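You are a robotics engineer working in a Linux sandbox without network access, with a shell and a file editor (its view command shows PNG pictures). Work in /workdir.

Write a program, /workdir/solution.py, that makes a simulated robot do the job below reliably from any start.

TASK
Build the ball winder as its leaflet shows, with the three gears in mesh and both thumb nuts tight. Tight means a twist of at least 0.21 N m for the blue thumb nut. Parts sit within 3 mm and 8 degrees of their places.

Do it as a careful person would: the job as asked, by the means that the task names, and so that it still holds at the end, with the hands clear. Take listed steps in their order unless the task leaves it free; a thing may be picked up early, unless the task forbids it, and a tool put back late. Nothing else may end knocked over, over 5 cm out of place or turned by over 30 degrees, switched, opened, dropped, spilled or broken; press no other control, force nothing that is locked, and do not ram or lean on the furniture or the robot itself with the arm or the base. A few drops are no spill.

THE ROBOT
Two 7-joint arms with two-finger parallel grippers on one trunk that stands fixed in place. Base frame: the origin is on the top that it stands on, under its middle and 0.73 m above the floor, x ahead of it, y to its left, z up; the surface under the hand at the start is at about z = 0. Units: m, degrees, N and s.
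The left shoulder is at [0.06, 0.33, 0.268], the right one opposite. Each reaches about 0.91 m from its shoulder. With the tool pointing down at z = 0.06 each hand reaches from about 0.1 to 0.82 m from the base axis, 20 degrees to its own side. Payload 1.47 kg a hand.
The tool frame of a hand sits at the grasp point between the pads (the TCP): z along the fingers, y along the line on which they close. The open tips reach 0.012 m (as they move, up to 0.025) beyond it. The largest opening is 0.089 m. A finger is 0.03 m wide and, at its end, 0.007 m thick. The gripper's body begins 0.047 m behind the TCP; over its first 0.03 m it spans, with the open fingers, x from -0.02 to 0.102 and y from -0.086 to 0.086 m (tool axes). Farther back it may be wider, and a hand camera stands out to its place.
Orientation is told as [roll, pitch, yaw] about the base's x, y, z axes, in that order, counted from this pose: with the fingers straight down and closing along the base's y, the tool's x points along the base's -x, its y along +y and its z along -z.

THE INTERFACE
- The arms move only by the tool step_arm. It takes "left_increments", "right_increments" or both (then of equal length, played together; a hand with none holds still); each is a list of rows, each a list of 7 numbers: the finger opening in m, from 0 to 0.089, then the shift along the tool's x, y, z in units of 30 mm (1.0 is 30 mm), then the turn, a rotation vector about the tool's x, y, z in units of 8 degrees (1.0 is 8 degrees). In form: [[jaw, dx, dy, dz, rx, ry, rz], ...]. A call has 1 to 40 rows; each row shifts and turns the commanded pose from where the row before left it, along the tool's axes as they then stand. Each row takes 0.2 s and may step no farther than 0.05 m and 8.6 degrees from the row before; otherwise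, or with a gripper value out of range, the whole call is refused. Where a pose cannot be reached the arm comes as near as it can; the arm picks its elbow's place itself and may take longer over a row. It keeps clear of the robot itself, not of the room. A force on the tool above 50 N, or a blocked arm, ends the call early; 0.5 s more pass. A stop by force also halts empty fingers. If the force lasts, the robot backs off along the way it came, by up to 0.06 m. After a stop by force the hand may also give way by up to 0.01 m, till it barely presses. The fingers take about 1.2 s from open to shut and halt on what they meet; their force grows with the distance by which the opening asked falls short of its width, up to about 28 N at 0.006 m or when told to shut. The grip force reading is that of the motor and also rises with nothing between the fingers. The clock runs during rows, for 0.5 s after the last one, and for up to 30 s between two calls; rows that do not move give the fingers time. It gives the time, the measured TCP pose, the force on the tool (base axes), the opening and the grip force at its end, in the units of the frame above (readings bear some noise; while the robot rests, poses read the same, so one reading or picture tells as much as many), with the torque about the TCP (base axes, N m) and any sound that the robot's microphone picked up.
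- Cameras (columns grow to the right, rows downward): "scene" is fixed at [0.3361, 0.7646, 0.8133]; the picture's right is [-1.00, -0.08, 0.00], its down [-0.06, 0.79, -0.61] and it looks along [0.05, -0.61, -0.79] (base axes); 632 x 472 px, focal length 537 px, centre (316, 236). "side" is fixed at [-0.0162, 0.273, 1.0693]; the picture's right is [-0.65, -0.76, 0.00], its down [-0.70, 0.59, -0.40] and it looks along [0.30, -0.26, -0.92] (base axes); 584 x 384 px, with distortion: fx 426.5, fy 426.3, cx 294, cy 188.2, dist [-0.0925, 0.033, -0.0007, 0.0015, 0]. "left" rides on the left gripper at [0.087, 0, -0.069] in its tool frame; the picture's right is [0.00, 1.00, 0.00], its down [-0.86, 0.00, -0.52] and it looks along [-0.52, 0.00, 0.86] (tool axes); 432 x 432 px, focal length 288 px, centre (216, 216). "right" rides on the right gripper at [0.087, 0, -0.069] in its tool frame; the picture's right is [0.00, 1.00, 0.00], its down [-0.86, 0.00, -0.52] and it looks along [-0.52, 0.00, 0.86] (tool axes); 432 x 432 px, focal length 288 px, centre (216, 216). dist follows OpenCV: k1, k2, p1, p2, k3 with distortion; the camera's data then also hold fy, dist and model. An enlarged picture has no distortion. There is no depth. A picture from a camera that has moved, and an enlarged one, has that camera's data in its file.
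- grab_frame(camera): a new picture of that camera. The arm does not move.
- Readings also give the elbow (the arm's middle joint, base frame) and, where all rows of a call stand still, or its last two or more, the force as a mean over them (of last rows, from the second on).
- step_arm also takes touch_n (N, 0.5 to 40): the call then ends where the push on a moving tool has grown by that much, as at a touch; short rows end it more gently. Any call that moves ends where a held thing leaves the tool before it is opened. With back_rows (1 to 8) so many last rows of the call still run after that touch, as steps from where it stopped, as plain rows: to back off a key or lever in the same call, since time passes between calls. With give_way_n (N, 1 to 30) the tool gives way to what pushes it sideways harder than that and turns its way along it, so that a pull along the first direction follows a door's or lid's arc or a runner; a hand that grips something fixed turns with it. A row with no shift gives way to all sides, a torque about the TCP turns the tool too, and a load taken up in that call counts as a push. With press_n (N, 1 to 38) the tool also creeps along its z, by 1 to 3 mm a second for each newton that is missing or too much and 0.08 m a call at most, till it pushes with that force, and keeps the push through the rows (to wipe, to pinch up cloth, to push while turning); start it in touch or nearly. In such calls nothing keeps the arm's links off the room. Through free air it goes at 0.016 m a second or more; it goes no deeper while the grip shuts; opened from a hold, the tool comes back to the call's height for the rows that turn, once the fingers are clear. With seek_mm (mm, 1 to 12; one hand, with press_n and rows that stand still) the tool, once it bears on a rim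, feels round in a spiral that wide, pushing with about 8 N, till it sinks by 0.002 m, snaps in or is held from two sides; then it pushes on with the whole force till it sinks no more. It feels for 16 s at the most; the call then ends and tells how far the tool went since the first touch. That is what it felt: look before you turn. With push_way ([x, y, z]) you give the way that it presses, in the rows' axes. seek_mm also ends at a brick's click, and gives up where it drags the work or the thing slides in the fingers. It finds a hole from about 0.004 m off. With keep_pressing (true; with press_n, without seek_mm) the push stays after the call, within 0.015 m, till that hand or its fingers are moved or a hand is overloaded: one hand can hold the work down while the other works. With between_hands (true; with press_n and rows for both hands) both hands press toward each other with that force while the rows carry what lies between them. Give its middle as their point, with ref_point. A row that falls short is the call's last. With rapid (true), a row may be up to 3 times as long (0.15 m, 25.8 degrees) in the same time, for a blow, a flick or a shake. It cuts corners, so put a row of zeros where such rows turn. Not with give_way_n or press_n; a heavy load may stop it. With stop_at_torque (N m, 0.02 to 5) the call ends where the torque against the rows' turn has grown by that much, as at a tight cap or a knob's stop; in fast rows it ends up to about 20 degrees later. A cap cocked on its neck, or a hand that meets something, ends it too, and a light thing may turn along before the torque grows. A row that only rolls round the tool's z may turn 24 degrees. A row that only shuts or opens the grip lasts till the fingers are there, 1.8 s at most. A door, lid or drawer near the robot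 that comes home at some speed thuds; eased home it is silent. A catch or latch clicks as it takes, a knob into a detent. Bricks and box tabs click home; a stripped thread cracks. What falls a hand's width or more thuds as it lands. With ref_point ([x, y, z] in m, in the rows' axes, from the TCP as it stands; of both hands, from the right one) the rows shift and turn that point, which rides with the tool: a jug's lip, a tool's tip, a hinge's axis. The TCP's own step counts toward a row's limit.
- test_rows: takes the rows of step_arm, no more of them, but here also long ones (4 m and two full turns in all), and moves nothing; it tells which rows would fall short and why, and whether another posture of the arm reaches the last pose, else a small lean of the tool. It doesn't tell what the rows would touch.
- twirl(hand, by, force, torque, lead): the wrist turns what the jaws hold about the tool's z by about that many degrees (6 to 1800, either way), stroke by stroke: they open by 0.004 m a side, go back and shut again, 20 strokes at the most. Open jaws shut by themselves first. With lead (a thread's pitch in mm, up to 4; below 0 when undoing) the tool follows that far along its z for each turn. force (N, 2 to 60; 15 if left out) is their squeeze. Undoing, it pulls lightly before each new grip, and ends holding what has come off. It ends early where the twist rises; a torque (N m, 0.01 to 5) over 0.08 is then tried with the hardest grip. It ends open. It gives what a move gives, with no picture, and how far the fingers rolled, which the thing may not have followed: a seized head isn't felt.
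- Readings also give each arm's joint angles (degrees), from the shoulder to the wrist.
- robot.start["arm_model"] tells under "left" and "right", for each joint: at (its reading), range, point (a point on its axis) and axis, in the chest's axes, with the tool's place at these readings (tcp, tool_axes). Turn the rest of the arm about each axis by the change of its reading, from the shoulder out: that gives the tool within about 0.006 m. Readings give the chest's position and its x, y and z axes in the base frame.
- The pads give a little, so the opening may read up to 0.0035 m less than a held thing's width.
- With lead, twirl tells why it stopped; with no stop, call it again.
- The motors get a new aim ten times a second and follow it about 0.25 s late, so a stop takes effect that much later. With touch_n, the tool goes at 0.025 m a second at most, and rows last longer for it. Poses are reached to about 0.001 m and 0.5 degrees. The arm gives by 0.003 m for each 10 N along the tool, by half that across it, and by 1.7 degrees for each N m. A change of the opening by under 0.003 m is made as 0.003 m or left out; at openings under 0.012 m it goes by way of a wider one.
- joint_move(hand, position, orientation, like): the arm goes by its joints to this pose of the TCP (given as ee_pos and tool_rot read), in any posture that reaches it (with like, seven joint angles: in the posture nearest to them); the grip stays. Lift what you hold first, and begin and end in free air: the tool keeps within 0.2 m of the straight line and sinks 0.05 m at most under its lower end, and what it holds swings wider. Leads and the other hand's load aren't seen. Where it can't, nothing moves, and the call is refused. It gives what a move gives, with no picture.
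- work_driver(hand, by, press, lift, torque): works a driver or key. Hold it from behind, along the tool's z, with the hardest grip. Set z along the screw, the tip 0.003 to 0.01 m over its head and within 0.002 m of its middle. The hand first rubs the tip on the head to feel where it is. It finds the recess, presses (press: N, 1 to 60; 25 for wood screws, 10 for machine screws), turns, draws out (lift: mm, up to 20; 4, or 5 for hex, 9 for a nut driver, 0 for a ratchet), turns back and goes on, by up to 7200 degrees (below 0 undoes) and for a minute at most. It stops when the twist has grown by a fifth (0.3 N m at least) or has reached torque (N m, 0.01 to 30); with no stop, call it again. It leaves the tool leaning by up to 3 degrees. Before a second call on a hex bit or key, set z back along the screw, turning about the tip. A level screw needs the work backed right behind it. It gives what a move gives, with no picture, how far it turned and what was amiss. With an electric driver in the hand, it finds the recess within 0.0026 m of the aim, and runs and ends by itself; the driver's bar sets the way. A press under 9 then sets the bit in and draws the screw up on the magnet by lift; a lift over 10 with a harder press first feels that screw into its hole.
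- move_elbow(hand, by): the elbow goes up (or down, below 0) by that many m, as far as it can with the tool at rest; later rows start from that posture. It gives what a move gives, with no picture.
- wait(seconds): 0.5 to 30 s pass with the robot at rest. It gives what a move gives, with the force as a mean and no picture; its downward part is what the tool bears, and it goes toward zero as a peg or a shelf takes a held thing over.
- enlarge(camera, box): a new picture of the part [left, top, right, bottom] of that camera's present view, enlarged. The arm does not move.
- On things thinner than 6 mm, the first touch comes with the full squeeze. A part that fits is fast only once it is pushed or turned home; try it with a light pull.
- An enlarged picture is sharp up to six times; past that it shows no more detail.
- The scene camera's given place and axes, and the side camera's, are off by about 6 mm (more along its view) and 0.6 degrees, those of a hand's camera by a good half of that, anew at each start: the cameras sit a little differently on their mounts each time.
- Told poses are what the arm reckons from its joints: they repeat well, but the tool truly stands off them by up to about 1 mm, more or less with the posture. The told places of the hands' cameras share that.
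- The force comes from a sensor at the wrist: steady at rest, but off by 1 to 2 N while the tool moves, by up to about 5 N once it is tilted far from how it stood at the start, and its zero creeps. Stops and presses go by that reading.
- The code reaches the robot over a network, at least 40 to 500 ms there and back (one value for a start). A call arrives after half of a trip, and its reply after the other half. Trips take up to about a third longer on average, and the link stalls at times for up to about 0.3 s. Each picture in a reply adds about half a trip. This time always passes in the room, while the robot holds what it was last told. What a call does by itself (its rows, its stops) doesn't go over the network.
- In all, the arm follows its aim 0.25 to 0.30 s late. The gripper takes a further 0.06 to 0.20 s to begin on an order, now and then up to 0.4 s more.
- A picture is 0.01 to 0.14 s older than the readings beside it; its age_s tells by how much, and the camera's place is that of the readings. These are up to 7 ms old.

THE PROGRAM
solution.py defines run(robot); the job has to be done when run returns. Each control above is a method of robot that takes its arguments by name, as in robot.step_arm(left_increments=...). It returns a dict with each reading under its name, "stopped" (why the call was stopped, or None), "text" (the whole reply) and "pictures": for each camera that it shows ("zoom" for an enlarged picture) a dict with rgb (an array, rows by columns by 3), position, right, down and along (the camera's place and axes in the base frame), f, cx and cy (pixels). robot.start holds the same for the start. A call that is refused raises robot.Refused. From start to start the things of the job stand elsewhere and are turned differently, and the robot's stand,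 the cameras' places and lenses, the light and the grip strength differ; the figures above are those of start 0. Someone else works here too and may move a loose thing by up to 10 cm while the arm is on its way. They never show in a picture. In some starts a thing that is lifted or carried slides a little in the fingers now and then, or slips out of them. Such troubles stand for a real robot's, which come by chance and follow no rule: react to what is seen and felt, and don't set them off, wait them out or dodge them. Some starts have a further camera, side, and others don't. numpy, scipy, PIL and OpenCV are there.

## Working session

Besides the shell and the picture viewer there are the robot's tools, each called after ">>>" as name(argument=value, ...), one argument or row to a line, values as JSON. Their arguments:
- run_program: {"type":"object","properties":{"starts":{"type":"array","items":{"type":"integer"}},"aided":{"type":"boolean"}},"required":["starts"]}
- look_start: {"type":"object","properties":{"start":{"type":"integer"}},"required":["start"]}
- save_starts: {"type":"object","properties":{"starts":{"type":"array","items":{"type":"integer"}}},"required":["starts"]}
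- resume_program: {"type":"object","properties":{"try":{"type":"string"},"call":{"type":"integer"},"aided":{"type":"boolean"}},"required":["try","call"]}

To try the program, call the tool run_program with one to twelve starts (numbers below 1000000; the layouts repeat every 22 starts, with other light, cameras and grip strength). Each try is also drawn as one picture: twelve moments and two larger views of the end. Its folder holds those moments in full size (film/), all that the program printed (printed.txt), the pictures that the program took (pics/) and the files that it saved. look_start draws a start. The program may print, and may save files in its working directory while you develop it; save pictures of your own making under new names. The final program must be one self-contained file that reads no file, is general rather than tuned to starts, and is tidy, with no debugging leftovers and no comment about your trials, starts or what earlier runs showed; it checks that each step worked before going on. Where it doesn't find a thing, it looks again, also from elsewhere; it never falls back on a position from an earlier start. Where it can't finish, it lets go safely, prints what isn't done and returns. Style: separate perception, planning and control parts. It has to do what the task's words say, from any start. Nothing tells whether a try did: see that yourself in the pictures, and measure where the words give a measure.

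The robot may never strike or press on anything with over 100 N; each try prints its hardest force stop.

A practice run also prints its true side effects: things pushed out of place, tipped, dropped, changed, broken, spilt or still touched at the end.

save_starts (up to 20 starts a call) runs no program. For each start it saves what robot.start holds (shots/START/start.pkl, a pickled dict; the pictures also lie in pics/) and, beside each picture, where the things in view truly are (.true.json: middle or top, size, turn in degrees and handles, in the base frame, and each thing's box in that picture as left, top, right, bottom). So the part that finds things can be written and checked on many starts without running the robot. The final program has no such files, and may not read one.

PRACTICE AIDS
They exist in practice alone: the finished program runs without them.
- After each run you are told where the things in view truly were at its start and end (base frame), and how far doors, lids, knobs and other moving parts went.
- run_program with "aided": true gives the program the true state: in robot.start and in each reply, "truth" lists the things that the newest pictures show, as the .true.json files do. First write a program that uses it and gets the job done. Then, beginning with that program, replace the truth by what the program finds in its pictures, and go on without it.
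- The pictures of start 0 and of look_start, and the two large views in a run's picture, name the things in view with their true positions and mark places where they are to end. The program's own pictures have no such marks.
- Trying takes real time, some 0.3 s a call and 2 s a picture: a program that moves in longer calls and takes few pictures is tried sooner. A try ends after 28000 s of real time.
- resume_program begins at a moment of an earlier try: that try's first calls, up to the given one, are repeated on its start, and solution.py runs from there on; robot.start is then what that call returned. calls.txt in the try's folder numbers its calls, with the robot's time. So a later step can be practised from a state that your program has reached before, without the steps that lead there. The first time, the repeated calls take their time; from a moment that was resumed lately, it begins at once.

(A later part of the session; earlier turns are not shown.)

>>> run_program(
  starts=[616,619,621,624,630],
)

```text
start 616: the program ran to its end; ended at 1562 s after 814 calls; force stops 0; side effects: none; picture: runs/051_start616/film.png
truly, at the start (base frame, m): flanged brass bush middle [0.232, 0.357, 0.024], turned -105.0 degrees; flanged brass bush middle [0.431, 0.221, 0.024], turned -127.0 degrees; flanged brass bush middle [0.17, -0.012, 0.015], turned -179.0 degrees; large crank gear middle [0.336, 0.287, 0.035], turned 174.0 degrees; white idler gear middle [0.419, 0.481, 0.019], turned -95.0 degrees; black spool gear middle [0.502, 0.204, 0.023], turned 38.0 degrees; steel axle washer middle [0.225, 0.13, 0.019], turned -90.0 degrees; steel axle washer middle [0.225, 0.07, 0.019], turned -90.0 degrees; crank grip middle [0.474,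 0.398, 0.037], turned -114.0 degrees; slanted spool head middle [0.193, -0.27, 0.064], turned 132.0 degrees; spool disc middle [0.485, -0.096, 0.019], turned 123.0 degrees; winding spool middle [0.265, -0.374, 0.048], turned 123.0 degrees; wire yarn guide middle [0.335, -0.34, 0.08], turned -90.0 degrees; green tension post middle [0.175, 0.099, 0.026], turned 56.0 degrees; green tension post middle [0.428, -0.244, 0.035], turned 66.0 degrees; blue thumb nut middle [0.504, 0.051, 0.02], turned 95.0 degrees
truly, at the end (base frame, m): flanged brass bush middle [0.356, 0.112, 0.044], turned 162.0 degrees; flanged brass bush middle [0.355, -0.025, 0.044], turned -168.0 degrees; flanged brass bush middle [0.355, 0.028, 0.044], turned -60.0 degrees; large crank gear middle [0.356, 0.112, 0.059], turned -90.0 degrees; white idler gear middle [0.355, 0.028, 0.045], turned 39.0 degrees; black spool gear middle [0.355, -0.025, 0.047], turned -90.0 degrees; steel axle washer middle [0.356, 0.112, 0.06], turned -135.0 degrees; steel axle washer middle [0.356, 0.027, 0.06], turned 99.0 degrees; crank grip middle [0.356, 0.153, 0.072], turned -70.0 degrees; slanted spool head middle [0.356, -0.029, 0.104], turned -90.0 degrees; spool disc middle [0.356, -0.029, 0.114], turned 30.0 degrees; winding spool middle [0.356, -0.05, 0.158], turned -150.0 degrees; wire yarn guide middle [0.299, -0.085, 0.083], turned 88.0 degrees; green tension post middle [0.293, 0.001, 0.04], turned -64.0 degrees; green tension post middle [0.293, -0.042, 0.04], turned 128.0 degrees; blue thumb nut middle [0.355, 0.028, 0.072], turned -89.0 degrees
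Setback at the bush on the crank axle: no way for the right arm.
The ball winder is built.

start 619: the program ran to its end; ended at 2298 s after 1196 calls; force stops 0; side effects: none; picture: runs/051_start619/film.png
truly, at the start (base frame, m): flanged brass bush middle [0.305, 0.416, 0.024], turned -30.0 degrees; flanged brass bush middle [0.241, 0.343, 0.024], turned -70.0 degrees; flanged brass bush middle [0.477, 0.076, 0.024], turned -70.0 degrees; large crank gear middle [0.275, 0.227, 0.035], turned 171.0 degrees; white idler gear middle [0.439, 0.172, 0.022], turned -143.0 degrees; black spool gear middle [0.496, 0.385, 0.023], turned 120.0 degrees; steel axle washer middle [0.175, 0.08, 0.019], turned -90.0 degrees; steel axle washer middle [0.175, 0.02, 0.019], turned -90.0 degrees; crank grip middle [0.508, 0.236, 0.037], turned 73.0 degrees; slanted spool head middle [0.411, -0.16, 0.064], turned 90.0 degrees; spool disc middle [0.199, -0.454, 0.017], turned -29.0 degrees; winding spool middle [0.351, -0.426, 0.048], turned 88.0 degrees; wire yarn guide middle [0.285, -0.39, 0.08], turned -90.0 degrees; green tension post middle [0.333, -0.284, 0.035], turned 83.0 degrees; green tension post middle [0.231, -0.216, 0.035], turned 173.0 degrees; blue thumb nut middle [0.125, 0.027, 0.014], turned -25.0 degrees
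truly, at the end (base frame, m): flanged brass bush middle [0.305, -0.022, 0.044], turned -10.0 degrees; flanged brass bush middle [0.305, 0.062, 0.044], turned -18.0 degrees; flanged brass bush middle [0.305, -0.075, 0.044], turned 139.0 degrees; large crank gear middle [0.305, 0.062, 0.059], turned -90.0 degrees; white idler gear middle [0.305, -0.022, 0.045], turned -39.0 degrees; black spool gear middle [0.305, -0.075, 0.047], turned -179.0 degrees; steel axle washer middle [0.305, -0.022, 0.06], turned -11.0 degrees; steel axle washer middle [0.305, 0.062, 0.06], turned -152.0 degrees; crank grip middle [0.305, 0.103, 0.072], turned 132.0 degrees; slanted spool head middle [0.305, -0.079, 0.104], turned -89.0 degrees; spool disc middle [0.305, -0.079, 0.114], turned 75.0 degrees; winding spool middle [0.306, -0.1, 0.158], turned 153.0 degrees; wire yarn guide middle [0.249, -0.136, 0.083], turned 90.0 degrees; green tension post middle [0.242, -0.05, 0.04], turned -146.0 degrees; green tension post middle [0.243, -0.092, 0.04], turned -52.0 degrees; blue thumb nut middle [0.305, 0.062, 0.072], turned -30.0 degrees
Setback at the bush on the idler axle: no way for the right arm.
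Setback at the bush on the crank axle: no way for the right arm.
Setback at the bush on the crank axle: the brass bush slipped from the fingers.
Setback at the bush on the crank axle: the brass bush slipped from the fingers.
Setback at the idler gear: the idler gear slipped from the fingers.
Setback at the idler gear: the idler gear slipped from the fingers.
Setback at the idler gear: the idler gear slipped from the fingers.
The ball winder is built.

start 621: the program ran to its end; ended at 1768 s after 897 calls; force stops 0; side effects: none; picture: runs/051_start621/film.png
truly, at the start (base frame, m): flanged brass bush middle [0.179, 0.507, 0.024], turned -156.0 degrees; flanged brass bush middle [0.23, 0.455, 0.024], turned -5.0 degrees; flanged brass bush middle [0.428, 0.106, 0.024], turned -42.0 degrees; large crank gear middle [0.415, 0.319, 0.035], turned 2.0 degrees; white idler gear middle [0.47, 0.471, 0.022], turned -112.0 degrees; black spool gear middle [0.254, 0.535, 0.02], turned 98.0 degrees; steel axle washer middle [0.175, 0.18, 0.019], turned -90.0 degrees; steel axle washer middle [0.175, 0.12, 0.019], turned -90.0 degrees; crank grip middle [0.325, 0.514, 0.037], turned 63.0 degrees; slanted spool head middle [0.353, -0.203, 0.064], turned 17.0 degrees; spool disc middle [0.443, -0.015, 0.019], turned -96.0 degrees; winding spool middle [0.225, -0.258, 0.048], turned -93.0 degrees; wire yarn guide middle [0.285, -0.29, 0.08], turned -90.0 degrees; green tension post middle [0.31, -0.095, 0.035], turned 145.0 degrees; green tension post middle [0.18, -0.181, 0.035], turned 165.0 degrees; blue thumb nut middle [0.121, 0.201, 0.012], turned -130.0 degrees
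truly, at the end (base frame, m): flanged brass bush middle [0.306, 0.077, 0.044], turned 46.0 degrees; flanged brass bush middle [0.305, 0.161, 0.044], turned -96.0 degrees; flanged brass bush middle [0.306, 0.024, 0.044], turned -49.0 degrees; large crank gear middle [0.305, 0.161, 0.059], turned -92.0 degrees; white idler gear middle [0.306, 0.076, 0.045], turned -62.0 degrees; black spool gear middle [0.306, 0.024, 0.047], turned 90.0 degrees; steel axle washer middle [0.305, 0.161, 0.06], turned -56.0 degrees; steel axle washer middle [0.306, 0.077, 0.06], turned 161.0 degrees; crank grip middle [0.307, 0.202, 0.072], turned -73.0 degrees; slanted spool head middle [0.307, 0.021, 0.104], turned -90.0 degrees; spool disc middle [0.307, 0.02, 0.114], turned -19.0 degrees; winding spool middle [0.307, 0.0, 0.158], turned -110.0 degrees; wire yarn guide middle [0.25, -0.036, 0.083], turned 90.0 degrees; green tension post middle [0.243, 0.007, 0.04], turned 40.0 degrees; green tension post middle [0.243, 0.049, 0.04], turned -14.0 degrees; blue thumb nut middle [0.305, 0.162, 0.072], turned -90.0 degrees
Setback at the spool head: the spool head slipped from the fingers.
The ball winder is built.

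start 624: the program ran to its end; ended at 1611 s after 834 calls; force stops 0; side effects: none; picture: runs/051_start624/film.png
truly, at the start (base frame, m): flanged brass bush middle [0.367, 0.363, 0.024], turned -53.0 degrees; flanged brass bush middle [0.537, 0.407, 0.024], turned -20.0 degrees; flanged brass bush middle [0.503, 0.094, 0.024], turned -95.0 degrees; large crank gear middle [0.446, 0.247, 0.035], turned 91.0 degrees; white idler gear middle [0.248, 0.405, 0.022], turned -46.0 degrees; black spool gear middle [0.254, 0.297, 0.023], turned 34.0 degrees; steel axle washer middle [0.225, 0.08, 0.019], turned -90.0 degrees; steel axle washer middle [0.225, 0.02, 0.019], turned -90.0 degrees; crank grip middle [0.234, 0.196, 0.037], turned -19.0 degrees; slanted spool head middle [0.504, -0.052, 0.064], turned 103.0 degrees; spool disc middle [0.532, -0.332, 0.019], turned -7.0 degrees; winding spool middle [0.291, -0.377, 0.048], turned 132.0 degrees; wire yarn guide middle [0.335, -0.39, 0.08], turned -90.0 degrees; green tension post middle [0.239, -0.399, 0.035], turned 149.0 degrees; green tension post middle [0.399, -0.447, 0.026], turned -78.0 degrees; blue thumb nut middle [0.405, -0.251, 0.02], turned 80.0 degrees
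truly, at the end (base frame, m): flanged brass bush middle [0.355, 0.062, 0.044], turned -127.0 degrees; flanged brass bush middle [0.355, -0.023, 0.044], turned -139.0 degrees; large crank gear middle [0.355, 0.062, 0.059], turned -91.0 degrees; white idler gear middle [0.355, -0.023, 0.045], turned -168.0 degrees; black spool gear middle [0.355, -0.075, 0.047], turned 0.0 degrees; steel axle washer middle [0.355, -0.022, 0.06], turned -121.0 degrees; steel axle washer middle [0.355, 0.062, 0.06], turned 45.0 degrees; crank grip middle [0.356, 0.103, 0.072], turned 12.0 degrees; slanted spool head middle [0.355, -0.079, 0.104], turned -90.0 degrees; spool disc middle [0.356, -0.079, 0.114], turned -158.0 degrees; winding spool middle [0.355, -0.1, 0.158], turned 120.0 degrees; wire yarn guide middle [0.299, -0.136, 0.083], turned -90.0 degrees; green tension post middle [0.292, -0.05, 0.04], turned -17.0 degrees; green tension post middle [0.292, -0.092, 0.04], turned 147.0 degrees; blue thumb nut middle [0.355, -0.023, 0.072], turned 104.0 degrees; blue thumb nut middle [0.355, 0.062, 0.072], turned 91.0 degrees
Setback at the spool gear: the spool gear does not lie as it did.
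The ball winder is built.

start 630: the program ran to its end; ended at 1871 s after 795 calls; force stops 0; side effects: none; picture: runs/051_start630/film.png
truly, at the start (base frame, m): flanged brass bush middle [0.451, 0.274, 0.024], turned 0.0 degrees; flanged brass bush middle [0.512, 0.248, 0.024], turned -89.0 degrees; flanged brass bush middle [0.186, 0.361, 0.024], turned 101.0 degrees; large crank gear middle [0.35, 0.26, 0.035], turned -90.0 degrees; white idler gear middle [0.536, 0.383, 0.022], turned -62.0 degrees; black spool gear middle [0.371, 0.383, 0.023], turned -79.0 degrees; steel axle washer middle [0.225, 0.08, 0.019], turned -90.0 degrees; steel axle washer middle [0.225, 0.02, 0.019], turned -90.0 degrees; crank grip middle [0.523, 0.094, 0.037], turned -92.0 degrees; slanted spool head middle [0.192, -0.228, 0.064], turned 152.0 degrees; spool disc middle [0.448, -0.423, 0.019], turned 11.0 degrees; winding spool middle [0.531, -0.263, 0.048], turned 61.0 degrees; wire yarn guide middle [0.335, -0.39, 0.08], turned -90.0 degrees; green tension post middle [0.331, -0.437, 0.035], turned -104.0 degrees; green tension post middle [0.327, -0.188, 0.035], turned 75.0 degrees; blue thumb nut middle [0.201, -0.135, 0.02], turned -22.0 degrees
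truly, at the end (base frame, m): flanged brass bush middle [0.356, -0.022, 0.044], turned -1.0 degrees; flanged brass bush middle [0.356, -0.075, 0.044], turned 131.0 degrees; flanged brass bush middle [0.356, 0.062, 0.044], turned 130.0 degrees; large crank gear middle [0.356, 0.062, 0.059], turned -92.0 degrees; white idler gear middle [0.355, -0.023, 0.045], turned -39.0 degrees; black spool gear middle [0.356, -0.075, 0.047], turned 90.0 degrees; steel axle washer middle [0.355, -0.022, 0.06], turned -136.0 degrees; steel axle washer middle [0.355, 0.062, 0.06], turned 25.0 degrees; crank grip middle [0.357, 0.103, 0.072], turned -61.0 degrees; slanted spool head middle [0.356, -0.079, 0.104], turned -90.0 degrees; spool disc middle [0.356, -0.079, 0.114], turned -60.0 degrees; winding spool middle [0.356, -0.1, 0.158], turned -122.0 degrees; wire yarn guide middle [0.3, -0.136, 0.083], turned -90.0 degrees; green tension post middle [0.293, -0.049, 0.04], turned -30.0 degrees; green tension post middle [0.293, -0.092, 0.04], turned 105.0 degrees; blue thumb nut middle [0.355, -0.023, 0.072], turned -100.0 degrees
The ball winder is built.
```

```bash
cmp /workdir/solution.py /workdir/dev/solution_e40_final.py && echo same; python3 -m py_compile /workdir/solution.py && echo compiles; wc -l /workdir/solution.py
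```

```text
same
compiles
3141 /workdir/solution.py
```

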